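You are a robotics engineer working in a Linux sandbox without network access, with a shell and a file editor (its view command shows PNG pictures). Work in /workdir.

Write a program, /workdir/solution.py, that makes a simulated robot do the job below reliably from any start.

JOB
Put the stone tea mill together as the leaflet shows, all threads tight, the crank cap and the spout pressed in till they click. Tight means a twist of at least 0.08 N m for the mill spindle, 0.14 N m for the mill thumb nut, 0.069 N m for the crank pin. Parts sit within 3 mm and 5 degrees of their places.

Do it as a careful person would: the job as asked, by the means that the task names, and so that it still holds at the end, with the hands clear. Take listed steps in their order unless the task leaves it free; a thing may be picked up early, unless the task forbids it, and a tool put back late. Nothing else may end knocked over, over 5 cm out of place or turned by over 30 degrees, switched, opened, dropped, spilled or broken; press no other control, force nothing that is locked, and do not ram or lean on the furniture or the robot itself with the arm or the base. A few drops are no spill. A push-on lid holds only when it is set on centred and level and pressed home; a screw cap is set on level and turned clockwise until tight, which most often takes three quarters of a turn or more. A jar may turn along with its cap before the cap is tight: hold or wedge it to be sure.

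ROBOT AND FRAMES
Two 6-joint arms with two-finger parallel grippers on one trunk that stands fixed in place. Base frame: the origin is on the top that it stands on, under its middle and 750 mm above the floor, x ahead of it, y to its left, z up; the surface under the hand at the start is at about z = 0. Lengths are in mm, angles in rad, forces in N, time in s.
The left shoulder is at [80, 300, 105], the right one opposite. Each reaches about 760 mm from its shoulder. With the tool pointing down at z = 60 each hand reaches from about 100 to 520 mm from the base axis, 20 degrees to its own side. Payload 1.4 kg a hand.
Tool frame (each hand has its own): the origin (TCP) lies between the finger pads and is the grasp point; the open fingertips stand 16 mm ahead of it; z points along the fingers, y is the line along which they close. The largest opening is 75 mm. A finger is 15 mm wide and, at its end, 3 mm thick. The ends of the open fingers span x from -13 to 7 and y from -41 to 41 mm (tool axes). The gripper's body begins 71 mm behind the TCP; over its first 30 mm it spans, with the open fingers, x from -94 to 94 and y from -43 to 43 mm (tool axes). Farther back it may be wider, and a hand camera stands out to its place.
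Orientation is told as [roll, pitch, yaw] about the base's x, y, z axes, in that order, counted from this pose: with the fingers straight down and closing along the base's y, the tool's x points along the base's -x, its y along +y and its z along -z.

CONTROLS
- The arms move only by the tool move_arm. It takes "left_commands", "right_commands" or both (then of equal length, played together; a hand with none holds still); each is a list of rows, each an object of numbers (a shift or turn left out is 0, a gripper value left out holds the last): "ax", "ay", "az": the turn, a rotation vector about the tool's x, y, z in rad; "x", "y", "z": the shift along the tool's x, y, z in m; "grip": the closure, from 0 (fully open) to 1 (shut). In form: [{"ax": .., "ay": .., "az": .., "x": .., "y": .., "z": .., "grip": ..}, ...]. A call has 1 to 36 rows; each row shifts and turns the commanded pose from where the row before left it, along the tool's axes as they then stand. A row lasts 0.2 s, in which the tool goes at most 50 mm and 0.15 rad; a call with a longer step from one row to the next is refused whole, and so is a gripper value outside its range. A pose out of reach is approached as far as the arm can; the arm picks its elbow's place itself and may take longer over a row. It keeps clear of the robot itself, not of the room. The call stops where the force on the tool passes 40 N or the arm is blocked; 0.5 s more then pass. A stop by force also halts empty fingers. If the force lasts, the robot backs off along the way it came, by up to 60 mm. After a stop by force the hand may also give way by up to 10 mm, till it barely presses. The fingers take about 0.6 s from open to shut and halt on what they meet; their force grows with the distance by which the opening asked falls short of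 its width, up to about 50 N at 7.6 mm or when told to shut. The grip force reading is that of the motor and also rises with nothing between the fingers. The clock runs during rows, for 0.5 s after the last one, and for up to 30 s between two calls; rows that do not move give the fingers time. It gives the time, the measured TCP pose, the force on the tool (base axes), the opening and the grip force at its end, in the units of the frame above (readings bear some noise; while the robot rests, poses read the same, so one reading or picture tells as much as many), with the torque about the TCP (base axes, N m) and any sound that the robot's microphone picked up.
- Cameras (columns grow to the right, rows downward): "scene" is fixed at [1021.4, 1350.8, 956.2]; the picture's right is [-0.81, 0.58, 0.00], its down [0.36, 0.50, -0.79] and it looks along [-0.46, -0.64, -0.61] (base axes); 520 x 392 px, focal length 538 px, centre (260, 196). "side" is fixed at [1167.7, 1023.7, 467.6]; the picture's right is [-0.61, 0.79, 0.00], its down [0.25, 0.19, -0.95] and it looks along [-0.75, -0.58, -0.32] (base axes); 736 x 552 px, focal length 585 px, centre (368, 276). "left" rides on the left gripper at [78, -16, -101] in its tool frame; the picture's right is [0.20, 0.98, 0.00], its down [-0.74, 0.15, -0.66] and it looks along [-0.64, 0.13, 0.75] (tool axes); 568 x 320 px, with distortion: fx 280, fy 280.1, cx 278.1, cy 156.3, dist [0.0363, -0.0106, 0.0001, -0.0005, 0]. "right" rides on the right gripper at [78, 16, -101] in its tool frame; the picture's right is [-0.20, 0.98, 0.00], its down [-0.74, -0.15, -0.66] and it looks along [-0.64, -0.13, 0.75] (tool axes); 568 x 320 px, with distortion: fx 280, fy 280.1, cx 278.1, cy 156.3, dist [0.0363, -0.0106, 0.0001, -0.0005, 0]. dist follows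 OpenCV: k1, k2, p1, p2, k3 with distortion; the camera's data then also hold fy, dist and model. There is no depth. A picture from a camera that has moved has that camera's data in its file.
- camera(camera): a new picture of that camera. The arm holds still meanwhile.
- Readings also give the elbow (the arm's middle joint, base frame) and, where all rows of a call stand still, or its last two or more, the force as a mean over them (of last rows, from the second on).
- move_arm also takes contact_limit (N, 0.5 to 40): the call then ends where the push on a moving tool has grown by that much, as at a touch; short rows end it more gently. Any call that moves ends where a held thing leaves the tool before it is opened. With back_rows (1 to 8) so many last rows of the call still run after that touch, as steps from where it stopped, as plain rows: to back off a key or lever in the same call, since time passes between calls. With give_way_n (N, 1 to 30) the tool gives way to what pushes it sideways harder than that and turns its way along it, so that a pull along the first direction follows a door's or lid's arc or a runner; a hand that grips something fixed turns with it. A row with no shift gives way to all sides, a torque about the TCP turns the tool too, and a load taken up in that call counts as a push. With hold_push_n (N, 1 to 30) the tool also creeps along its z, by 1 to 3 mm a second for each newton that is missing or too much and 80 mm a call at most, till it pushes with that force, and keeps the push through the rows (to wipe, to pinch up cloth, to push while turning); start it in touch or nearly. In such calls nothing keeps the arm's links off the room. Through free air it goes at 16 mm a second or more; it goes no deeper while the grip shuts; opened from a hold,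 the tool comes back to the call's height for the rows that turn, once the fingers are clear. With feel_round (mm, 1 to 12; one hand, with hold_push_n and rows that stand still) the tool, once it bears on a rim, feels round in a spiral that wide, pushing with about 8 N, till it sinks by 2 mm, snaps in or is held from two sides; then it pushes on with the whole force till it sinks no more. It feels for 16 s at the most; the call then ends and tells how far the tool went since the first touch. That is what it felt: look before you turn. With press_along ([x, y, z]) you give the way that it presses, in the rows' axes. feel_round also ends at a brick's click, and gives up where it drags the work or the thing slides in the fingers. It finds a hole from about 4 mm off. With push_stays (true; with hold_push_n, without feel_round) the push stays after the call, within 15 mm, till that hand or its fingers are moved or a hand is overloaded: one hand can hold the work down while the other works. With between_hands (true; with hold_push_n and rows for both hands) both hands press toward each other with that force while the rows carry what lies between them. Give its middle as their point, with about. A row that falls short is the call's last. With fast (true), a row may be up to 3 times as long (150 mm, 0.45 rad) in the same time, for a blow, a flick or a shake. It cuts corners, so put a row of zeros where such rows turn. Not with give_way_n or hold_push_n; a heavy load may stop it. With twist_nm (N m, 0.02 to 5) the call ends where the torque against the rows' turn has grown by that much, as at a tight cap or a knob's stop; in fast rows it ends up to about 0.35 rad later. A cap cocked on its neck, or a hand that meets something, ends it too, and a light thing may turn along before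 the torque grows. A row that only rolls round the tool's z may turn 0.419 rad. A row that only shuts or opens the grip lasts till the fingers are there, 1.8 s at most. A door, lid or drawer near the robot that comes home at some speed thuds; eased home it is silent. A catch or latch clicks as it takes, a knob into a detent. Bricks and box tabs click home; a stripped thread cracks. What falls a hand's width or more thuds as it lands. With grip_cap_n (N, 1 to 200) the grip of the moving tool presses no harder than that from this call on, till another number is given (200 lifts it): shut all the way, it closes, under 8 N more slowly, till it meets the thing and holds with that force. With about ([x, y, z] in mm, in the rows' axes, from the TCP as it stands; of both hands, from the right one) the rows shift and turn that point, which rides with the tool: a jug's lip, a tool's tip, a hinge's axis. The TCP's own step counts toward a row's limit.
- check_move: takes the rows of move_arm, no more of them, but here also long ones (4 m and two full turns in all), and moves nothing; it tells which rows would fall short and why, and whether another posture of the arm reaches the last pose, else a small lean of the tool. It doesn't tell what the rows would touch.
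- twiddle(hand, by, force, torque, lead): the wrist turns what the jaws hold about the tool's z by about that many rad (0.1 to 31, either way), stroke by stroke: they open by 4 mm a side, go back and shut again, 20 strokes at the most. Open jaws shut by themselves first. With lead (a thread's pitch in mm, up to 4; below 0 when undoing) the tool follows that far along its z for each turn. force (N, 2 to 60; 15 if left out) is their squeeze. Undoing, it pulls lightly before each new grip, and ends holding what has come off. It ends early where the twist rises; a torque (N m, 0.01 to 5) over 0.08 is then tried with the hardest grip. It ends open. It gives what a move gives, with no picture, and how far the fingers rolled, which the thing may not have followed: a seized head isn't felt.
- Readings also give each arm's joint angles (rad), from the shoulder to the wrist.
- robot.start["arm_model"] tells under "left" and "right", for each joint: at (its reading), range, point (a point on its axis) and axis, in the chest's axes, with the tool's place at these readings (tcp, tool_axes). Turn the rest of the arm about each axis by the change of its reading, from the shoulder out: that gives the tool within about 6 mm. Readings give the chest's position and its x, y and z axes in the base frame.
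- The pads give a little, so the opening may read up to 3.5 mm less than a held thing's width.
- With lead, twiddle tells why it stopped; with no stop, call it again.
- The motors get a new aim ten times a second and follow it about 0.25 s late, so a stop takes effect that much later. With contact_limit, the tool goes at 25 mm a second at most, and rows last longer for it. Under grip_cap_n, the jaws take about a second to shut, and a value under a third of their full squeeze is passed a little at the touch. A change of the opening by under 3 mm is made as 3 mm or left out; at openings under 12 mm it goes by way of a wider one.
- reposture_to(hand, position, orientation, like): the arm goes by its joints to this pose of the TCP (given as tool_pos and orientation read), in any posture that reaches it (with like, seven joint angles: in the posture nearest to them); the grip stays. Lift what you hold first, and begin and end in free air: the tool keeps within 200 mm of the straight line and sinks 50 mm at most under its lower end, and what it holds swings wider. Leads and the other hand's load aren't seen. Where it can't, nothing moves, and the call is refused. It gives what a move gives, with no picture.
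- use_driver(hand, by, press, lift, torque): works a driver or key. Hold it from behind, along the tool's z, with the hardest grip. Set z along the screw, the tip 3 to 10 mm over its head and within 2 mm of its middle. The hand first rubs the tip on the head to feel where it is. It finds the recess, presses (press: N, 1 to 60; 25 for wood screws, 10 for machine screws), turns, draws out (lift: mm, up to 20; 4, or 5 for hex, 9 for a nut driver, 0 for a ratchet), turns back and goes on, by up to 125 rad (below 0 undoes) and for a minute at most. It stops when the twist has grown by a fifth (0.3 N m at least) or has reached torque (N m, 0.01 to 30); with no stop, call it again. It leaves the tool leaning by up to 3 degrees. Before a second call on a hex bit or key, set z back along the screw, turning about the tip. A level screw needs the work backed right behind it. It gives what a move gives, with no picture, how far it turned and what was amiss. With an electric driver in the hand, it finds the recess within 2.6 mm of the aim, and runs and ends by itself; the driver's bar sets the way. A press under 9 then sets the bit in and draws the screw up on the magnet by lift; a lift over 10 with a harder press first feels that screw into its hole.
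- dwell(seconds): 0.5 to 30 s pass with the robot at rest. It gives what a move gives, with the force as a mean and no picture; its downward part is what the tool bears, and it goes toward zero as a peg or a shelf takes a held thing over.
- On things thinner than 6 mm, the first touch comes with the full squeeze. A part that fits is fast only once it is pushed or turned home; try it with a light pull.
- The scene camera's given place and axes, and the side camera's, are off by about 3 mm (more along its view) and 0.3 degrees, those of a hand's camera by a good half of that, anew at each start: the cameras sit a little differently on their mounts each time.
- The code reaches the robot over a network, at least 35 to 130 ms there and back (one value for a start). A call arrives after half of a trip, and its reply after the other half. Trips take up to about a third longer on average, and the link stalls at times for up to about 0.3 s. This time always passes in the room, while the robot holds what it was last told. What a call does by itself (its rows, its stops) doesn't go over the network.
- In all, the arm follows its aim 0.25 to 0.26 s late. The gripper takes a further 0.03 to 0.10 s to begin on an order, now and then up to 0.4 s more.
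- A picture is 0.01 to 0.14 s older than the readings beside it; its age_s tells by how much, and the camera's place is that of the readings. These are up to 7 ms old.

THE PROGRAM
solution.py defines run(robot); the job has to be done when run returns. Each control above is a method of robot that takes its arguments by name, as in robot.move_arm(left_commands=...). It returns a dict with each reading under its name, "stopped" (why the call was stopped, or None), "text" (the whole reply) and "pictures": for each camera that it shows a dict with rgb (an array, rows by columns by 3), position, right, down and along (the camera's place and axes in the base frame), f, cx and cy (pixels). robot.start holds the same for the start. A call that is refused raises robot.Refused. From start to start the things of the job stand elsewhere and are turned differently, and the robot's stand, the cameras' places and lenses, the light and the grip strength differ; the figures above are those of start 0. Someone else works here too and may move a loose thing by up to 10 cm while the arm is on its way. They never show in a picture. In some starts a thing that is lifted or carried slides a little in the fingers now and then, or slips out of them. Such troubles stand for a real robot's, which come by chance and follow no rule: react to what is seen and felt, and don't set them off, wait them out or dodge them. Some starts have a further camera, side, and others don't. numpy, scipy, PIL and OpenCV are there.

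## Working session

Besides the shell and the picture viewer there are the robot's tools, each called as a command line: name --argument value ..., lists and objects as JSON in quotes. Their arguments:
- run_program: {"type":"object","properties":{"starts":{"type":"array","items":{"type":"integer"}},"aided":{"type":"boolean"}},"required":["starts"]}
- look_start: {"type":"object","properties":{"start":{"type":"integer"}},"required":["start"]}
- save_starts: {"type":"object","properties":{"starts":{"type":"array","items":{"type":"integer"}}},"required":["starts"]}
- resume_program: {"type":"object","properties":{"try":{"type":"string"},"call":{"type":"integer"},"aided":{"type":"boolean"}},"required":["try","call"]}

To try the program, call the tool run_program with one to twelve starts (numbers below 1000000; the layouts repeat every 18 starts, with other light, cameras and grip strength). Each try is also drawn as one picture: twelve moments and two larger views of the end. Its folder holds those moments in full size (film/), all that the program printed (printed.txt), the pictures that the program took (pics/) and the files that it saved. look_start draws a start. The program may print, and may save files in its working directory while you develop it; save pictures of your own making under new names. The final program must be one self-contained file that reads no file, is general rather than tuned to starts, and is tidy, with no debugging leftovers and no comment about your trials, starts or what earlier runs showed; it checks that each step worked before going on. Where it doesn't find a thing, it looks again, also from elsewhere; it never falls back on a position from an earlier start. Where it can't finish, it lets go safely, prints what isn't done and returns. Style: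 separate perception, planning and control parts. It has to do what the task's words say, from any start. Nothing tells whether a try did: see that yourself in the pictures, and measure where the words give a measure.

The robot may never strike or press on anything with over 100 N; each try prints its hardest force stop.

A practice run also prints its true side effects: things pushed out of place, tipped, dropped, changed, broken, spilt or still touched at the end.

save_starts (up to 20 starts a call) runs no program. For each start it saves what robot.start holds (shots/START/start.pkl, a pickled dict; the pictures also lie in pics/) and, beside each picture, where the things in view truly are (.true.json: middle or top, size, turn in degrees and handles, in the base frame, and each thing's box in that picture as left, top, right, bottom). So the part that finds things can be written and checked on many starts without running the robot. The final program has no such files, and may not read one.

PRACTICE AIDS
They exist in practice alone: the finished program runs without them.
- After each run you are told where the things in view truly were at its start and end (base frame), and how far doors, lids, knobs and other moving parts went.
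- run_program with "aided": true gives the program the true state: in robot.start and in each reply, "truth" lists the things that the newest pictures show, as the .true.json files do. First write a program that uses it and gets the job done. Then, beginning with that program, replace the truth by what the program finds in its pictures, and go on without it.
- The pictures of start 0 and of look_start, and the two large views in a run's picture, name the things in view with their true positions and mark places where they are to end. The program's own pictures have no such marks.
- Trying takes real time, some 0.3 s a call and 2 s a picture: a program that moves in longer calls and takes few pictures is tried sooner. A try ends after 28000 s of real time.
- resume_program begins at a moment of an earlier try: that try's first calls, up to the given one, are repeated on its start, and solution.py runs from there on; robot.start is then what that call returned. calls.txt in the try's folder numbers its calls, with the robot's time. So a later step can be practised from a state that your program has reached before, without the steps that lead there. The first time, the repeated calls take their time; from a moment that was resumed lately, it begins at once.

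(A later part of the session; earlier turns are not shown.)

```bash
cd /workdir && cat dev/harness.py dev/mock.py dev/lg.sh dev/ed.py; cat dev/dv.py
```

```text
"""dev harness: logging, overlays, state saving around lib.Job"""
from dv import *
import lib,traceback,copy
class Spy:
    def __init__(s,r,n=0): s.r=r; s.start=r.start; s.Refused=r.Refused; s.truth={}; s.n=n; s.t=r.start['t']; s.note(r.start)
    def note(s,rep):
        s.t=rep.get('t',s.t)
        for t in rep.get('truth') or []: s.truth[t['name']]=t
    def __getattr__(s,n):
        f=getattr(s.r,n)
        def call(**kw):
            s.n+=1; rep=f(**kw); s.note(rep)
            if n=='check_move' and 'fall short' in rep['text']: log('   CHECK',rep['text'][:300].replace('\n',' | '))
            return rep
        return call
LOG=None; G={}
def log(*a,show=False):
    global LOG
    if LOG is None: LOG=open('log.txt','a')
    print(*a,file=LOG,flush=True)
    if show: print(*a)
def caller(depth=2):
    names=[f.name for f in traceback.extract_stack()[:-depth] if f.filename.endswith('lib.py') and f.name not in('play','attempt','fit','run')]
    return '.'.join(names[-2:])
def f1(v,n=1): return '('+','.join('%.*f'%(n,x) for x in v)+')'
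_attempt=Arm.attempt
def attempt(a,commands,gaps=None,**o):
    why=_attempt(a,commands,gaps,**o); r=a.reply; job=G['job']; lag=a.tool.reading[:3,3]-commands[-1][:3,3]
    extra=[l for l in r['text'].split('\n') if not re.match(r'(t|left_[\w ]+|right_[\w ]+|chest \w+):|(left|right) joints allow',l) and l.strip()]
    rel=''
    st=G.get('step')
    if st and job.scene[st.name].known and job.scene[st.host].known:
        th=job.scene[st.name]; D=inverse(job.planner.seat(st))@th.pose
        if th.parent is a.tool and np.abs(D[:2,3]).max()<20: rel=' rel'+f1(D[:3,3])+f1(D[:2,2]/DEG)
    log('%4d %6.1f %s %-20s n%-2d p%s lag%s F%s Tz%.2f g%.1f/%.0f%s %s %s'%(a.robot.n,r['t'],a.side[0],caller(),len(commands),f1(a.pose[:3,3],0),f1(lag),f1(a.sense('ft_force'),0),a.sense('ft_torque')[2],a.gap,a.sense('gripper_force'),rel,why or '',' | '.join(extra)[:260]))
    return why
Arm.attempt=attempt
_observe=Scene.observe
def observe(sc,view,things,least=.4):
    t0=time.process_time(); P={t:t.pose for t in things}; C=view.camera.pose
    sh=_observe(sc,view,things,least); job=G['job']; n=job.robot.n
    if things and things[0].name=='fingers':
        if sh and min(sh.values())<.55: log('        fingers',short(sh))
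        return sh
    moved=' '.join('%s%s'%(t.name.split()[-1],f1((t.pose-P[t])[:3,3])) for t in things if np.abs((t.pose-P[t])[:3,3]).max()>1.5)
    log('%4d        look %-16s cam%s %s %s cpu%.1f'%(n,caller(),f1((view.camera.pose-C)[:3,3]),short(sh),moved,time.process_time()-t0))
    G['last']=(n,view,things)
    if G.get('draw',True):
        os.makedirs('v',exist_ok=True)
        cv2.imwrite(f'v/{n:04d}.jpg',overlay(sc,view,things,label=f'{n} {caller()}'))
    if G.get('dump',True):
        os.makedirs('d',exist_ok=True); pickle.dump((sc,view),open(f'd/{n:04d}.pkl','wb'))
    return sh
Scene.observe=observe
def start_number(): return int(re.search(r'start(\d+)',os.getcwd()).group(1))
def save(job,name):
    r=job.robot; job.robot=None; reps=[a.reply for a in job.arms]
    for a in job.arms: a.robot=None; a.reply={k:v for k,v in a.reply.items() if k!='pictures'}
    pickle.dump((r.n,job),open(f'{name}.state','wb'))
    job.robot=r
    for a,rep in zip(job.arms,reps): a.robot=r; a.reply=rep
    log('SAVED',name,'call',r.n,'t',r.t)
def load(robot,path):
    n,job=pickle.load(open(path,'rb')); job.robot=Spy(robot,n)
    for a in job.arms: a.robot=job.robot
    for t in job.scene.things.values(): reshape(t)
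    G['job']=job; return job
def fresh(robot,seeded=True):
    job=G['job']=Job(Spy(robot))
    if seeded: seed(job.scene,shot_truth(start_number()%18),2.0)
    return job
def report(job,st):
    th=job.scene[st.name]; D=inverse(job.mill.pose)@th.pose; t=job.robot.truth.get(st.name)
    log('DONE %s call %d t %.0f in mill %s tilt %.1f yaw %.0f misfit %s | truth %s'%(st.name,job.robot.n,job.robot.t,f1(D[:3,3]),tilt_of(D)/DEG,yaw_of(D)/DEG,f1(np.array(job.misfit(st))*(1,1,1/DEG)),t and (t['centre'],t['tilt'],t['yaw'])),show=True)
def steps(job,which):
    for k in which:
        st=G['step']=STEPS[k]; log('=====',k,st.name)
        try: job.fit(st)
        except Trouble as e:
            log('TROUBLE',st.name,e,'call',job.robot.n,show=True); save(job,'trouble'); return False
        report(job,st); save(job,f's{k}')
    return True
def record_survey(job,count=11):
    """greedy survey without fitting; saves what is needed to replay it"""
    rec=[]; pts=table_points(job.arms); seen=np.zeros(len(pts)); r=job.robot
    def keep(rep): return {k:v for k,v in rep.items() if k not in('pictures','truth')}
    rec.append(('scene',None,r.camera(camera='scene')['pictures']['scene']))
    for i in range(count):
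        arm,tool,shown=job.planner.viewpoint(pts,seen,.5,job.active); seen=np.maximum(seen,shown)
        try: job.travel(arm,tool,FULL_GAP)
        except Trouble as e: log('survey',e); continue
        rec.append((arm.side,keep(arm.reply),r.camera(camera=arm.side)['pictures'][arm.side]))
    pickle.dump((r.start,rec,r.truth),open('survey.pkl','wb')); log('SURVEY t',r.t,'seen %.2f'%seen.mean(),show=True)
    job.inspect(job.mill)
def ghosts(job):
    init=Room.__init__
    def more(room,scene,*a,**k):
        init(room,scene,*a,**k); M=job.mill.pose
        for n,p in(('runner stone',(0,0,100)),('crank',(0,0,100)),('copper hopper',(0,0,131)),('hopper lid',(0,0,174)),('crank grip',(-80.6,0,136)),('crank cap',(-80.6,0,180))):
            t=scene[n]; T=M@shift(*p); room.solids.append((t.shape,inverse(T),carry(T,t.middle),t.size))
    Room.__init__=more
def tolerant(job,which):
    bad=set()
    for k in which:
        st=STEPS[k]
        if st.host in bad: bad.add(st.name); continue
        try:
            if steps(job,[k]): continue
        except Exception: log(traceback.format_exc()[-600:],show=True)
        bad.add(st.name)
        if k<3: return
        a=job.active; th=job.scene[st.name]
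        try:
            job.let_go(a,FULL_GAP if st.width>30 else 45)
            if th.parent is a.tool: th.hand_to(None,np.zeros(6))
        except Trouble as e: log('let go',e,show=True); return
_travel=Job.travel
def travel(job,arm,goal,gap=None):
    try: return _travel(job,arm,goal,gap)
    except Trouble as e:
        if 'clear way' in str(e):
            room=job.planner.room(arm); g=max(gap or 0,arm.gap); job.noway=goal
            log('  NO WAY',arm.side,f1(arm.pose[:3,3],0),'->',f1(goal[:3,3],0),room.judge(np.array([arm.pose,goal]),g,True),'routes',len(list(room.route(goal,g))))
        raise
Job.travel=travel
"""crude offline stand-in for the robot: perfect following, rendered models, rule-based contacts"""
from dv import *
BY={s.name:s for s in STEPS}
object.__setattr__(BY['runner stone'],'weight',0.)
class Mock:
    class Refused(Exception): pass
    def __init__(s,k,seed_=0,events=None):
        s.rng=np.random.default_rng(seed_); s.st=pickle.load(open(f'/workdir/shots/{k}/start.pkl','rb')); s.t=0.; s.n=0; s.events=events or (lambda m:None)
        s.sc=Scene(); seed(s.sc,shot_truth(k)); s.P={t.name:t.pose for t in s.sc.known if t.name!='crank'}
        s.on={n:'peg board' for n in PEGS}; s.left={}; s.done=set(); s.heard=''
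        s.start=s.st; s.A={d:Arm(s,d,s.sc) for d in('left','right')}; s.rays={}
        for a in s.A.values():
            e=s.sc.estimate; e.mean[a.tool.joints]=s.rng.normal(0,1,12)*np.r_[[.02]*6,[.01]*3,0,0,0]; e.mean[a.tool.stand]=s.rng.normal(0,1,6)*spread(3,3,.004,.004)
            a.g=75.; a.held=None; a.tz=0; a.cmd=a.command; a.mnt=a.mount@nudge(s.rng.normal(0,1,6)*spread(1,1,.003,.003))
        s.start=dict(s.st); s.start['pictures']={n:s.picture(n) for n in s.st['pictures']}
    def bodies(s): return [(SHAPES[n],P) for n,P in s.P.items()]+[(SHAPES['crank'],s.P['runner stone'])]
    def pose(s,n): return s.P['runner stone' if n=='crank' else n]
    def picture(s,name):
        p=dict(s.st['pictures'][name]); B=s.bodies()
        if name not in s.rays:
            v=View(p,None); s.rays[name]=v.rays(np.mgrid[:v.size[1],:v.size[0]][::-1].reshape(2,-1).T)
        if name in s.A:
            a=s.A[name]; C=a.pose@a.mnt; R=a.tool.reading@a.mount; B=B+[(finger_shape(a.g),a.pose)]
            p.update(position=R[:3,3],right=R[:3,0],down=R[:3,1],along=R[:3,2])
        else: C=picture_pose(p)
        col=cast(B,C[:3,3],s.rays[name]@C[:3,:3].T)[1].reshape(p['rgb'].shape)
        p['rgb']=(cv2.GaussianBlur(col,(0,0),.6)+s.rng.normal(0,2,col.shape)).clip(0,255).astype(np.uint8); return p
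    def reply(s,stopped=None,**k):
        r=dict(t=s.t,stopped=stopped,text=s.heard,**k); s.heard=''
        for d,a in s.A.items():
            T=a.tool.reading
            r.update({f'{d}_tool_pos':T[:3,3].copy(),f'{d}_orientation':Rotation.from_matrix(T[:3,:3]@DOWN).as_euler('xyz'),f'{d}_finger_gap':a.g,f'{d}_ft_torque':[0,0,a.tz],f'{d}_ft_force':[0,0,0],f'{d}_gripper_force':0})
        return r
    def camera(s,camera): s.n+=1; s.t+=.1; return s.reply(pictures={camera:s.picture(camera)})
    def check_move(s,**k): s.n+=1; return s.reply()
    def move(s,n,T):
        D=T@inverse(s.P[n]); s.P[n]=T
        for m,h in s.on.items():
            if h==n or h=='crank' and n=='runner stone': s.move(m,D@s.P[m])
    def seat(s,n): st=BY[n]; return s.pose(st.host)@shift(*st.seat)
    def floor(s,n,T):
        """height at which part n stops at this place, and its support"""
        if n in BY:
            st=BY[n]; S=s.seat(n); d=np.linalg.norm((T-S)[:2,3]); was=s.P[n][2,3]-S[2,3]
            if d<2.0+2*(n==SPOUT) or d<8 and 0<=was+1<st.mouth: return S[2,3]+(s.left.get(n,st.rest)),st.host
            if d<st.width/2+3 and was>0: return S[2,3]+st.mouth,None
        if n in PEGS and np.linalg.norm((T-s.P['peg board']@shift(*PEGS[n]))[:2,3])<4: return 10,'peg board'
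        return 0,None
    def drop(s,a):
        n,a.held=a.held,None; z,h=s.floor(n,s.P[n]); xy=s.P[n][:2,3]; yaw=yaw_of(s.P[n])
        if h and h!='peg board':
            xy=s.seat(n)[:2,3]
            if n==SPOUT: yaw=yaw_of(s.seat(n))
        if h: s.on[n]=h
        elif z>0: xy=xy+s.rng.normal(0,1,2)*30+(150,0); z=0
        s.move(n,upright(*xy,z,yaw))
    def move_arm(s,**k):
        s.n+=1; d='left' if 'left_commands' in k else 'right'; a=s.A[d]; rows=k[d+'_commands']; s.t+=.6; s.events(s)
        assert 1<=len(rows)<=36
        for r in rows:
            v=np.array([r.get(c,0) for c in('x','y','z','ax','ay','az')])*np.r_[[1000]*3,1,1,1]; f=3 if k.get('fast') else 1
            assert np.linalg.norm(v[:3])<=50*f and np.linalg.norm(v[3:])<=.15*f,('step too long',v)
            a.cmd=a.cmd@nudge(v); s.t+=.2; q,m=a.kinematics.solve(a.cmd)
            if min(m,a.kinematics.margin(q))<0 and not a.tool.reading is None and a.lift==0 and min(m,a.kinematics.margin(q))<-.15: s.heard='out of reach'; a.cmd=a.tool.reading; return s.reply()
            a.tool.read(a.cmd); T=a.pose; a.tz=.04
            if a.held:
                n=a.held; N=T@a.rel; st=BY.get(n); z,h=s.floor(n,N)
                if st and st.finish=='screw' and h==st.host and N[2,3]<z+3 and a.seated:
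                    s.left[n]=s.left.get(n,st.rest)+wrap(yaw_of(N)-yaw_of(s.P[n]))/2/np.pi*3; N=upright(*s.seat(n)[:2,3],s.seat(n)[2,3]+max(s.left[n],0),yaw_of(N)); s.move(n,N); a.rel=inverse(T)@N
                    if s.left[n]<=0:
                        s.left[n]=0; a.tz=.25; s.done.add(n)
                        if 'twist_nm' in k: a.cmd=a.tool.reading; return s.reply('twist')
                else:
                    if N[2,3]<z: up=shift(z=z-N[2,3]); a.tool.read(up@a.cmd); N=up@N
                    s.move(n,N)
            elif a.g<5:
                tip=carry(T,TIP)
                for n,top,r_ in(('crank cap',16,10),(SPOUT,12,40)):
                    P=s.P[n]; near=np.linalg.norm((P[:3,3]-tip)[:2])<r_ or getattr(a,'poking',None)==n
                    if near and tip[2]<P[2,3]+top:
                        if getattr(a,'poking',None)!=n: a.poking=n; a.poke=a.cmd
                        a.tool.read(a.poke)
                        if P[2,3]+top-tip[2]>20 and n not in s.done and s.on.get(n)==BY[n].host: s.done.add(n); s.left[n]=0; s.move(n,shift(z=-2)@P); s.heard='heard: click'
                    elif getattr(a,'poking',None)==n: a.poking=None
            if 'grip' in r:
                g=75*(1-r['grip'])
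                if a.held and g>a.g: s.drop(a)
                if not a.held:
                    a.g,g0=g,a.g
                    for n,P in s.P.items():
                        if n in BY and g<BY[n].width<g0+2:
                            l=carry(inverse(P),carry(T,PAD)); st=BY[n]
                            if (abs(l[1])<8 and abs(l[0])<(33 if n==SPOUT else 8)) and abs(l[2]-st.tip-11)<10:
                                a.held=n; a.g=st.width-1; a.seated=s.on.pop(n,None)==st.host
                                y=T[:3,1]; a.rel=inverse(T)@shift(*(y*((carry(T,PAD)-P[:3,3])@y)*(1,1,0)*(not a.seated)))@P
        return s.reply()
    def verdict(s):
        out=[]
        for st in STEPS:
            D=inverse(s.seat(st.name))@s.P[st.name]
            if np.linalg.norm(D[:3,3])>3 or st.finish in('screw','press') and st.name not in s.done: out.append(st.name)
        return out,round(wrap(yaw_of(s.P['runner stone'])-yaw_of(s.P['mill base']))/DEG,1),round(s.t)
#!/bin/bash
# lg.sh RUN FROM TO : log lines by call number
awk -v a=${2:-0} -v b=${3:-99999} '{n=$1+0; if(n>0) c=n; if(c>=a&&c<=b) print}' /workdir/runs/$1/log.txt | sed -E 's/left_mean force.*//; s/ +/ /g; s/ cpu[0-9.]+//' | cut -c1-${4:-200}
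"""tiny editing helpers"""
class File:
    def __init__(s,p): s.p='/workdir/'+p; s.t=open(s.p).read()
    def rep(s,a,b,n=1):
        assert s.t.count(a)>=1,('missing',a[:70]); assert n==0 or s.t.count(a)==n,('count',s.t.count(a),a[:70]); s.t=s.t.replace(a,b); return s
    def between(s,a,b,new):
        i=s.t.index(a); j=s.t.index(b,i+len(a)) if b else len(s.t); s.t=s.t[:i]+new+s.t[j:]; return s
    def save(s): open(s.p,'w').write(s.t)
"""dev helpers around lib"""
import sys,pickle,glob,json,time,re,os
from lib import *
np.set_printoptions(precision=2,suppress=True,linewidth=170)
def nat(s): return [int(t) if t.isdigit() else t for t in re.split(r'(\d+)',s)]
HEIGHT={'mill base':110,'peg board':20,'mill spindle':59.3,'brass sleeve':40,'runner stone':46,'mill thumb nut':17,'crank pin':65,'crank grip':44,'crank cap':16,'copper hopper':50,'hopper lid':33,'powder bowl':34,'powder sieve':18,'bamboo spout':18,'paper cup':146}
def true_pose(t):
    T=upright(*t['centre'],np.radians(t['yaw']))@shift(z=-HEIGHT[t['name']]/2)
    return T@shift({'mill base':-40,'runner stone':22.5}.get(t['name'],0))
def shot_truth(k):
    T={}
    for f in glob.glob(f'/workdir/shots/{k}/pics/*.true.json'):
        for t in json.load(open(f))['things']: T[t['name']]=t
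    return T
def seed(scene,truth,sig=1.0,noise=0,rng=None):
    for n,t in truth.items():
        if n in SHAPES and n not in PEGS:
            T=true_pose(t); T[2,3]=0
            if noise: T[:2,3]+=rng.normal(0,noise,2)
            scene[n].put(None,T,spread(max(sig,noise),.3,.002,.015 if n in('mill base','peg board','runner stone','bamboo spout') else 0))
    for n,p in PEGS.items(): scene[n].put(scene['peg board'],shift(*p),spread(.4,.1,.005,0))
def overlay(scene,view,things=None,scale=2,label='',gamma=.8,crop=None):
    things=things or [t for t in scene.things.values() if t.known]
    im=cv2.resize((255*(view.rgb[:,:,::-1]/255.)**gamma).astype(np.uint8),None,fx=scale,fy=scale,interpolation=cv2.INTER_CUBIC)
    for t,e in scene.edges(view,things).items():
        if len(e)==0: continue
        m,c=e.measure(view,.45)
        for u,ok in zip(e.pixels,(c>0)&(np.abs(m)<.9)):
            cv2.circle(im,tuple(np.round(((u+.5)*scale-.5)*16).astype(int).tolist()),13,(0,255,0) if ok else (0,0,255),-1,cv2.LINE_AA,4)
    if crop: im=im[int(crop[1]*scale):int(crop[3]*scale),int(crop[0]*scale):int(crop[2]*scale)].copy()
    cv2.putText(im,label,(4,16),0,.5,(0,255,255),1); return im
def tile(ims,cols):
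    h=max(i.shape[0] for i in ims);w=max(i.shape[1] for i in ims)
    ims=[cv2.copyMakeBorder(i,0,h-i.shape[0],0,w-i.shape[1],0) for i in ims]
    while len(ims)%cols: ims.append(np.zeros_like(ims[0]))
    return np.vstack([np.hstack(ims[i:i+cols]) for i in range(0,len(ims),cols)])
class Fake:
    def __init__(s,k): s.start=pickle.load(open(f'/workdir/shots/{k}/start.pkl','rb'))
    def camera(s,camera): return {'pictures':{camera:s.pic}}
def short(sh): return ' '.join('%s=%.2f'%(t.name.split()[-1],v) for t,v in sh.items())
def dpose(A,B):
    D=inverse(A)@B; return np.r_[D[:3,3],turn_vector(D[:3,:3])/DEG]
def reshape(t):
    n=Thing(Filter(),t.name,SHAPES.get(t.name.rstrip(' 0123456789'),t.shape)); t.shape,t.corners,t.middle,t.size=n.shape,n.corners,n.middle,n.size
def upgrade(sc):
    for n in SHAPES:
        if n not in sc.things:
            sc.things[n]=Thing(sc.estimate,n,SHAPES[n])
            if n=='crank': sc[n].put(sc['runner stone'],np.eye(4),np.zeros(6))
    for t in sc.things.values(): reshape(t)
def dump(run,n):
    sc,v=pickle.load(open(f'/workdir/runs/{run}/d/{n:04d}.pkl','rb')); upgrade(sc)
    if v.hand: v.hand=[Hull(BLACK,h.corners) for h in v.hand]
    return sc,v
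```

```bash
cd /workdir && echo S19; dev/lg.sh 013_start19 668 684 260; echo S30; dev/lg.sh 013_start30 150 160 260; echo S31; dev/lg.sh 013_start31 98 110 260
```

```text
S19
 668 1100.5 r line_up.go n1 p(310,-157,56) lag(-1.5,2.1,2.8) F(-1,0,0) Tz0.00 g56.3/29 rel(-0.7,0.8,10.1)(0.1,-0.3) 
 669 1101.3 r settle.slide n1 p(310,-157,54) lag(-1.4,2.5,1.7) F(-0,1,-0) Tz-0.02 g56.3/28 rel(-0.4,0.1,9.0)(0.0,-0.2) 
 670 1102.8 r set_on.slide n4 p(310,-159,46) lag(-1.1,1.2,4.4) F(-1,0,3) Tz-0.04 g56.3/28 rel(0.9,0.4,0.2)(0.1,-0.2) 
 671 1103.6 r set_on.slide n1 p(310,-159,45) lag(-1.1,1.3,8.5) F(-1,-1,5) Tz0.07 g56.3/29 rel(0.7,0.5,-0.0)(0.3,-0.2) 
 672 1104.6 r let_go.open n1 p(309,-159,39) lag(-2.5,1.3,2.2) F(0,-0,0) Tz0.01 g72.4/0 
 673 1106.1 r let_go.go n4 p(304,-179,82) lag(-0.8,1.0,-0.2) F(-0,0,-2) Tz-0.04 g72.4/0 
 674 look bring.look cam(0.0,0.3,-0.1) base=0.87 board=1.00 sieve=0.73 spout=0.84
 674 look look.choose cam(0.0,0.0,-0.0) bowl=0.93
DONE powder bowl call 674 t 1106 in mill (124.9,0.0,12.8) tilt 0.2 yaw -45 misfit (0.9,0.8,0.2) | truth ([311.0, -156.0, 29.0], 0, -139.0)
SAVED s9 call 674 t 1106.1
===== 10 powder sieve
 676 1114.0 r reach_for.travel n29 p(188,221,86) lag(-4.1,-0.4,5.1) F(-1,-5,-1) Tz0.06 g75.0/0 
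 677 look reach_for.look cam(1.1,-0.3,0.3) cup=1.00
 677 look look.choose cam(0.1,0.1,-0.1) sieve=0.97
 678 1115.6 r reach_for.go n3 p(178,240,40) lag(-4.2,-3.7,0.5) F(-0,-4,-2) Tz0.03 g75.0/0 
 679 look reach_for.look cam(-0.1,0.1,0.0) board=1.00
 679 look look.choose cam(0.2,-0.1,0.2) sieve=0.93
 680 1116.7 r reach_for.go n1 p(177,247,38) lag(-0.0,-10.8,10.0) F(-2,-6,-1) Tz0.03 g75.0/0 out of reach right hand out of reach, approached as far as the arm can: row 1 (row 1: the arm would meet the other arm; short by 14.0 mm and 0.017 rad)
TROUBLE powder sieve the right arm stopped: out of reach call 680
SAVED trouble call 680 t 1116.7
 681 1117.5 r let_go.open n1 p(177,248,38) lag(0.2,0.1,0.2) F(-1,-2,1) Tz0.05 g75.0/0 
 682 1119.0 r let_go.go n4 p(191,223,72) lag(0.8,0.7,-6.6) F(-1,-1,-1) Tz-0.01 g75.0/0 
===== 11 bamboo spout
 684 1125.8 r reach_for.travel n16 p(169,-148,87) lag(2.5,3.4,-0.4) F(0,1,1) Tz0.00 g46.0/0 
S30
 150 look screw.look cam(0.7,-0.1,-0.2) base=0.90 board=1.00 spindle=0.81 pin=1.00 cap=0.93 spout=0.83
 151 287.5 r screw.open n1 p(318,-158,135) lag(0.4,0.1,0.0) F(0,0,1) Tz-0.04 g32.0/0 
 152 288.7 r screw n3 p(316,-155,135) lag(-0.7,1.7,0.2) F(-1,-0,-0) Tz-0.02 g32.0/0 
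 153 290.1 r screw.close n1 p(316,-156,135) lag(-0.9,1.0,0.1) F(-0,-1,1) Tz0.07 g12.8/39 
 154 291.3 r screw n21 p(316,-156,135) lag(1.6,-5.5,-0.5) F(-1,0,-0) Tz-0.13 g12.8/38 out of reach right hand out of reach, approached as far as the arm can: row 3 (row 3: joint 6 at its end (1 is at the shoulder); short by 1.0 mm and 0.14 rad)
 155 look screw.look cam(0.6,-0.8,0.3) base=0.88 board=1.00 spindle=0.78 sleeve=0.81 pin=0.91 grip=0.95 bowl=0.62 sieve=0.74 spout=0.82 cup=1.00
 156 292.7 r screw.open n1 p(317,-155,135) lag(0.4,0.7,0.1) F(0,1,-0) Tz-0.01 g32.0/0 
 157 293.7 r screw n3 p(317,-155,135) lag(-1.0,0.0,0.1) F(-0,-0,-0) Tz0.00 g32.0/0 out of reach right hand out of reach, approached as far as the arm can: row 2 (row 2: joint 6 at its end (1 is at the shoulder); short by 2.0 mm and 0.244 rad)
TROUBLE mill spindle the right arm stopped: out of reach call 157
SAVED trouble call 157 t 293.7
 159 301.1 r park.travel n31 p(332,-395,330) lag(-0.1,3.2,0.9) F(-0,-1,2) Tz0.00 g32.0/0 
S31
 98 look bring.look cam(-0.2,0.4,-0.4) base=0.83 board=1.00 nut=0.77 pin=0.61 grip=0.72 cap=0.83 hopper=0.98 bowl=0.66 cup=0.96
 98 look look.choose cam(-0.0,0.0,0.0) sieve=0.89
DONE powder sieve call 98 t 175 in mill (123.7,1.1,39.5) tilt 0.2 yaw 0 misfit (1.4,-0.9,0.2) | truth ([259.0, -227.0, 48.0], 0, -93.0)
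SAVED s10 call 98 t 174.9
===== 11 bamboo spout
 100 181.5 r park.travel n16 p(333,-400,329) lag(0.7,-0.3,-1.0) F(-2,0,-1) Tz0.05 g72.5/0 
 102 188.9 l reach_for.travel n32 p(95,-147,73) lag(0.5,0.2,-1.9) F(0,-3,1) Tz-0.01 g46.0/0 
 103 look reach_for.look cam(-9.6,-1.3,-5.1) base=0.21 stone=0.73 hopper=0.29 lid=1.00 bowl=0.03 sieve=0.87 stone(-0.3,-2.4,0.0) crank(-0.3,-2.4,0.0)
 103 look look.choose cam(0.5,0.7,-0.4) spout=0.89
 104 190.9 l reach_for.go n2 p(97,-168,43) lag(-2.5,4.0,1.4) F(-1,4,1) Tz-0.01 g46.0/0 
 105 look reach_for.look cam(0.9,-0.3,-0.0) base=0.75 stone=0.71 hopper=0.85 bowl=0.67 sieve=0.85
 105 look look.choose cam(-0.0,-0.1,0.1) spout=0.81
 106 192.1 l reach_for.go n2 p(98,-168,43) lag(-5.9,19.0,21.5) F(-1,3,0) Tz-0.03 g46.0/0 out of reach left hand out of reach, approached as far as the arm can: row 1 (row 1: the arm would meet the robot's body; short by 12.0 mm and 0.0 rad)
TROUBLE bamboo spout the left arm stopped: out of reach call 106
SAVED trouble call 106 t 192.1
 107 192.9 l let_go.open n1 p(98,-168,43) lag(0.0,0.0,0.0) F(-1,2,1) Tz-0.02 g46.0/0 
 108 194.3 l let_go.go n4 p(96,-144,81) lag(3.6,-4.5,-2.7) F(-1,0,-0) Tz-0.03 g46.0/0 
 110 199.9 l park.travel n23 p(337,398,321) lag(4.7,-0.3,-8.5) F(0,-0,-2) Tz0.01 g46.0/0 
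```

```bash
cd /workdir && echo S23; dev/lg.sh 013_start23 72 88 260; echo S21; dev/lg.sh 013_start21 128 140 260; ls runs/013_start21 runs/
```

```text
S23
 72 134.7 l set_on.slide n1 p(276,649,45) lag(0.3,0.5,7.1) F(1,1,7) Tz0.01 g56.2/27 rel(0.1,0.3,-0.2)(0.1,0.1) 
 73 136.0 l let_go.open n1 p(277,648,46) lag(0.9,0.2,7.9) F(1,1,-0) Tz0.02 g72.4/0 
 74 137.4 l let_go.go n4 p(281,638,82) lag(-1.2,-0.1,-4.2) F(-1,-1,-1) Tz0.00 g72.4/0 
 75 look bring.look cam(-1.1,1.1,-0.3) base=0.87 stone=0.71 hopper=1.00 lid=0.83
 75 look look.choose cam(0.0,0.0,-0.0) bowl=0.86
DONE powder bowl call 75 t 137 in mill (124.2,-0.3,13.2) tilt 0.1 yaw 150 misfit (0.3,1.2,0.1) | truth ([274.0, 653.0, 29.0], 0, -115.0)
SAVED s9 call 75 t 137.4
===== 10 powder sieve
 77 144.8 l reach_for.travel n30 p(296,212,92) lag(0.7,1.6,0.3) F(-0,0,-0) Tz0.04 g74.9/0 
 78 look reach_for.look cam(0.3,0.3,-0.2) board=1.00 spindle=0.72 nut=0.88 pin=0.92 cap=0.71 cup=1.00
 78 look look.choose cam(0.0,0.1,-0.1) sieve=1.00
 79 146.4 l reach_for.go n3 p(307,205,51) lag(1.1,1.2,2.0) F(1,0,2) Tz-0.01 g74.9/0 
 80 look reach_for.look cam(0.2,0.0,0.1) board=1.00 nut=0.80 pin=0.87
 80 look look.choose cam(0.1,-0.0,-0.0) sieve=0.98
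 81 147.6 l reach_for.go n2 p(311,204,29) lag(1.1,1.1,1.4) F(-1,-0,1) Tz-0.01 g74.9/0 
 82 148.4 l reach_for.go n1 p(312,203,24) lag(1.3,0.6,1.3) F(-0,1,-0) Tz0.02 g74.9/0 
 83 150.2 l pick.close n1 p(312,203,23) lag(0.8,1.0,0.0) F(0,0,2) Tz-0.01 g56.5/22 
 84 151.8 l bring.pick n5 p(310,203,35) lag(-0.9,1.6,-3.7) F(0,-0,-0) Tz0.00 g56.5/22 
 85 153.0 l pick.go n1 p(312,203,54) lag(-0.7,1.8,-2.6) F(0,-1,0) Tz0.01 g52.6/0 stopped in row 1 (left hand): the held thing left the tool; the commanded pose is now the measured one stopped in row 1 (left hand): the held thing left the tool; the commanded po
TROUBLE powder sieve the left arm stopped: stopped in row 1 (left hand): the held thing left the tool; the commanded pose is now the measured one call 85
SAVED trouble call 85 t 153.0
 86 154.0 l let_go.open n1 p(312,203,54) lag(-0.1,0.0,-0.1) F(0,-0,-0) Tz0.00 g74.5/0 
 87 155.3 l let_go.go n4 p(299,208,100) lag(-0.9,-0.5,-2.4) F(-0,0,-2) Tz0.03 g74.5/0 
===== 11 bamboo spout
S21
 128 look set_on.look cam(-0.0,0.4,-0.3) base=0.95 stone=1.00 hopper=0.97 bowl=0.82 sieve=0.93
 128 look look.choose cam(0.0,-0.0,0.0) spout=0.97
 129 209.2 l line_up.go n1 p(279,559,104) lag(-0.6,1.7,2.8) F(-1,-0,0) Tz0.02 g21.3/28 rel(-0.2,-2.9,22.3)(0.0,10.0) 
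 130 210.0 l settle.slide n1 p(278,559,104) lag(-0.7,1.1,2.2) F(0,0,1) Tz0.04 g21.3/28 rel(-0.7,-1.5,21.8)(0.2,10.0) 
 131 211.4 l set_on.slide n4 p(277,558,93) lag(-1.0,0.3,3.5) F(1,2,2) Tz-0.05 g21.3/28 rel(-1.9,-1.2,11.3)(0.4,10.0) 
 132 212.4 l set_on.slide n2 p(278,558,90) lag(-0.5,0.3,11.7) F(0,4,5) Tz-0.03 g21.4/28 rel(-2.0,-2.2,8.2)(0.2,10.5) 
 133 213.4 l let_go.open n1 p(279,559,86) lag(0.1,1.7,7.7) F(0,0,1) Tz-0.01 g36.3/0 
 134 214.4 l let_go.go n2 p(275,562,95) lag(0.1,-0.5,1.1) F(0,-2,-0) Tz0.02 g36.3/0 
 135 look bring.look cam(0.4,0.1,-0.4) base=0.93 hopper=1.00 sieve=0.98
 135 look look.choose cam(0.1,0.0,-0.2) spout=0.71 spout(-0.4,-0.7,8.1)
 135 look look.choose cam(0.0,0.0,-0.2) spout=0.56 spout(-0.6,-0.6,7.6)
 137 217.0 l press.travel n20 p(264,555,129) lag(-5.7,7.8,-5.0) F(-1,-2,-2) Tz0.01 g3.0/0 stopped in row 6 (left hand): the held thing left the tool; the commanded pose is now the measured one stopped in row 6 (left hand): the held thing left the tool; the com
TROUBLE bamboo spout the left arm stopped: stopped in row 6 (left hand): the held thing left the tool; the commanded pose is now the measured one call 137
SAVED trouble call 137 t 217.0
 138 218.2 l let_go.open n1 p(264,555,129) lag(0.1,0.0,0.1) F(-0,1,1) Tz0.04 g44.7/0 
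 139 219.0 l let_go.go n1 p(261,556,140) lag(0.3,-1.1,1.2) F(-1,-2,-2) Tz0.01 g44.7/0 
runs/:
002_start1
003_start1
004_start1
005_start1
005_start5
006_start1
007_start0
008_start0
009_start0
010_start0
011_start0
011_start1
011_start7
012_start0
012_start12
012_start13
012_start7
013_start18
013_start19
013_start21
013_start22
013_start23
013_start24
013_start25
013_start26
013_start27
013_start30
013_start31
013_start32

runs/013_start21:
calls.txt
d
film
film.png
log.txt
pics
printed.txt
s10.state
s9.state
solution.py
survey.pkl
trouble.state
v
```

```bash
cd /workdir && ls; ls tmp | head -80; ls start0 start0/pics; ls shots/0 shots/0/pics
```

```text
build.sh
dev
pics
runs
shots
solution.py
src
start0
tmp
004_start1.png
005_start1.png
005_start5.png
012_start0.png
012_start12.png
a.png
b.png
e1.py
e2.py
e3.py
f1.py
k1.py
leaf.png
m1.py
m2.py
mill1.pkl
mill2.pkl
mock_start0
mock_start13
mock_start17
mock_start2
mock_start6
mon.txt
o0.txt
o13.txt
o17.txt
o2.txt
o6.txt
oth1.pkl
p1.py
p2.py
p3.py
p4.py
p5.py
peg1.pkl
q1.py
q2.py
q3.py
r1.py
r2.py
r3.py
scenes0.png
scenes1.png
t1.py
t2.py
t3.py
z1.py
z2.py
z3.py
z4.py
z5.py
start0:
pics

start0/pics:
000_left.json
000_left.png
000_right.json
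000_right.png
000_scene.json
000_scene.png
000_side.json
000_side.png
shots/0:
pics
start.pkl

shots/0/pics:
000_left.json
000_left.png
000_left.true.json
000_right.json
000_right.png
000_right.true.json
000_scene.json
000_scene.png
000_scene.true.json
000_side.json
000_side.png
000_side.true.json
```

```bash
cd /workdir && cat tmp/p3.py; cat tmp/p1.py; cat tmp/m1.py; cat tmp/m2.py; cat shots/4/pics/000_scene.true.json | head -c 3000
```

```text
import sys; sys.path.insert(0,'/workdir/dev')
from harness import *
from mock import Mock
def scan(job,label):
    sc=job.scene; P=job.planner; M=job.mill.pose; line=label
    for st in STEPS[:-1]:
        th=sc[st.name]; host=sc[st.host]; th.put(host,inverse(host.pose)@P.seat(st),np.zeros(6))
    st=STEPS[-1]; th=sc[st.name]; a=job.arms[int(M[1,3]<0)]
    ways=list(itertools.product((12,17,22,27),(0,np.pi),np.arange(-36,37,3),(1.5,5)))
    ways=[w for w in ways if w[3]<2 or w[0]<20]
    holds=np.array([upright(x,yaw=y)@hold(t,l*DEG) for x,y,l,t in ways])
    for th_ in (0,5,10,15,20,25):
        job.mill.put(None,M@shift(-90)@upright(yaw=th_*DEG*np.sign(M[1,3]))@shift(90),np.zeros(6)); room=P.room(a,th)
        c=room.cost(shift(z=1)@P.seat(st)@holds,32,((0,0),(8,0),(20,0)))
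        if np.isfinite(c.min()):
            i=c.argmin(); r,m=room.judge(np.array([shift(z=z)@P.seat(st)@holds[i] for z in (1,9,21)]),32)
            line+=' | %d: c%.1f x%d l%d t%d r%.0f m%.2f'%(th_,c[i],ways[i][0],ways[i][2],ways[i][3],r.min(),m.min())
            if c[i]<1.5: break
    print(line)
for k in (0,3,4,5,6,9,14,7,11):
    job=Job(Fake(k)); seed(job.scene,shot_truth(k)); scan(job,'%2d'%k)
for s in (18,21,22,23,24,27,32,25):
    job=load(Fake(s%18),f'runs/013_start{s}/trouble.state'); e=job.scene.estimate; a=job.active or job.arms[0]
    for t in job.scene.things.values():
        if t.parent is a.tool: t.hand_to(None,np.zeros(6))
    scan(job,'run %d'%s)
import sys; sys.path.insert(0,'dev')
from dv import *
def lean_roll(arm,T):
    q,m=arm.tool.angles_for(T[None]); return '%2.0f/%4.0f'%(np.degrees(np.arccos(-T[2,2])),np.degrees(q[0,5]))
only=[int(x) for x in sys.argv[1].split(',')] if sys.argv[1]!='all' else range(12)
for k in map(int,sys.argv[2:]):
    r=Fake(k); job=Job(r); sc=job.scene; P=job.planner; seed(sc,shot_truth(k))
    for a in job.arms: a.tool.read(rest_pose(a))
    for i,st in enumerate(STEPS):
        th=sc[st.name]; host=sc[st.host]; line='%2d %-15s'%(k,st.name); t0=time.process_time()
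        if i in only:
          try:
            for leg in range(3):
                t=P.transfer(st); a=t.arm; line+=' %s cost %.1f pick %s'%(a.side[0],t.cost,lean_roll(a,th.pose@t.grasp))
                if st.name=='bamboo spout': line+=' x%.0f lean%.0f'%(carry(t.grasp,PAD)[0],np.degrees(np.arcsin(-t.grasp[2,0])))
                if t.stop is None: break
                line+=' -> stop %s yaw %.0f;'%(t.stop[:2,3].round(),yaw_of(t.stop)/DEG); th.put(None,t.stop,np.zeros(6))
            th.put(a.tool,inverse(t.grasp),np.zeros(6)); L=P.landing(st,a)
            line+=' set %s tilt %.0f'%(lean_roll(a,P.seat(st)@L@t.grasp),tilt_of(L)/DEG)
            if st.finish=='align': line+=' yaw %.0f'%(yaw_of(L)/DEG)
          except Trouble as e: line+=' '+str(e)
        th.put(host,inverse(host.pose)@P.seat(st),np.zeros(6))
        if i not in only: continue
        try:
            if st.finish in('screw','align'):
                a,l,a0,a1=P.strokes(st); line+='  | turn %s lean %.0f span %.0f'%(a.side[0],l/DEG,(a1-a0)/DEG)
            if st.finish=='press':
                a,T=P.poke(st); line+='  | poke %s %s side %.0f'%(a.side[0],lean_roll(a,T),np.degrees(np.arcsin(T[2,1])))
        except Trouble as e: line+=str(e)
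        print(line,' cpu %.1f'%(time.process_time()-t0),flush=True)
import sys; sys.path.insert(0,'/workdir/dev')
from harness import *
from mock import Mock
k=int(sys.argv[1]); d=f'/workdir/tmp/mock_start{k}'; os.system(f'rm -rf {d}'); os.makedirs(d); os.chdir(d); G['dump']=False
m=Mock(k); job=fresh(m); job.rise(); t0=time.time()
steps(job,range(12)); print(m.verdict(),time.time()-t0)
import sys; sys.path.insert(0,'/workdir/dev'); sys.path.insert(0,'/workdir')
from harness import *
from mock import Mock
import solution
k=int(sys.argv[1]); d=f'/workdir/tmp/mock_start{k}'; os.system(f'rm -rf {d}'); os.makedirs(d); os.chdir(d); G['dump']=False
m=Mock(k); t0=time.time(); solution.run(m); print(m.verdict(),time.time()-t0)
{"time_s": 0.0, "things": [{"name": "mill base", "centre": [278.0, 576.0, 55.0], "size": [250.0, 164.0, 110.0], "yaw": 89.0, "tilt": 0, "foot_top_z": [0.0, 110.0], "box": [238, 155, 350, 257]}, {"name": "brass sleeve", "centre": [277.0, 404.0, 30.0], "size": [22.0, 22.0, 40.0], "yaw": 89.0, "tilt": 0, "foot_top_z": [10.0, 50.0], "box": [250, 153, 258, 169]}, {"name": "runner stone", "centre": [379.0, 850.0, 23.0], "size": [141.0, 96.0, 46.0], "yaw": -106.0, "tilt": 0, "foot_top_z": [0.0, 46.0], "box": [304, 276, 353, 342]}, {"name": "crank grip", "centre": [345.0, 403.0, 32.0], "size": [24.0, 24.0, 44.0], "yaw": 89.0, "tilt": 0, "foot_top_z": [10.0, 54.0], "box": [227, 161, 237, 179]}, {"name": "copper hopper", "centre": [136.0, 787.0, 25.0], "size": [60.0, 60.0, 50.0], "yaw": 53.0, "tilt": 0, "foot_top_z": [0.0, 50.0], "box": [382, 216, 411, 248]}, {"name": "hopper lid", "centre": [147.0, 906.0, 17.0], "size": [60.0, 60.0, 33.0], "yaw": 101.0, "tilt": 0, "foot_top_z": [0.0, 33.0], "box": [415, 263, 444, 288]}, {"name": "powder bowl", "centre": [447.0, 238.0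, 17.0], "size": [58.0, 58.0, 34.0], "yaw": 116.0, "tilt": 0, "foot_top_z": [0.0, 34.0], "box": [158, 142, 180, 162]}, {"name": "powder sieve", "centre": [335.0, 254.0, 9.0], "size": [58.0, 57.0, 18.0], "yaw": 89.0, "tilt": 0, "foot_top_z": [0.0, 18.0], "box": [197, 135, 218, 152]}, {"name": "mill spindle", "centre": [275.0, 336.0, 40.0], "size": [14.0, 14.0, 59.0], "yaw": 89.0, "tilt": 0, "foot_top_z": [10.0, 69.0], "box": [238, 135, 244, 153]}, {"name": "mill thumb nut", "centre": [411.0, 334.0, 18.0], "size": [26.0, 26.0, 17.0], "yaw": 89.0, "tilt": 0, "foot_top_z": [10.0, 27.0], "box": [192, 163, 202, 173]}, {"name": "crank pin", "centre": [343.0, 335.0, 43.0], "size": [18.0, 17.0, 65.0], "yaw": 89.0, "tilt": 0, "foot_top_z": [10.0, 75.0], "box": [216, 142, 223, 163]}, {"name": "crank cap", "centre": [413.0, 402.0, 18.0], "size": [20.0, 20.0, 16.0], "yaw": 89.0, "tilt": 0, "foot_top_z": [10.0, 26.0], "box": [206, 180, 214, 189]}, {"name": "bamboo spout", "centre": [444.0, 541.0, 9.0], "size": [65.0, 22.0, 18.0], "yaw": 110.0, "tilt": 0, "foot_top_z": [0.0, 18.0], "box": [214, 215, 241, 237]}, {"name": "paper cup", "centre": [388.0, -192.0, 73.0], "size": [89.0, 87.0, 146.0], "yaw": 100.0, "tilt": 0, "foot_top_z": [0.0, 146.0], "box": [103, 30, 136, 82]}, {"name": "peg board", "centre": [344.0, 369.0, 10.0], "size": [125.0, 195.0, 20.0], "yaw": 89.0, "tilt": 0, "foot_top_z": [0.0, 20.0], "box": [183, 143, 262, 200]}, {"name": "paper cup", "centre": [397.0, 47.0, 73.0], "size": [89.0, 87.0, 146.0], "yaw": 102.0, "tilt": 0, "foot_top_z": [0.0, 146.0], "box": [141, 91, 158, 122]}]}
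```

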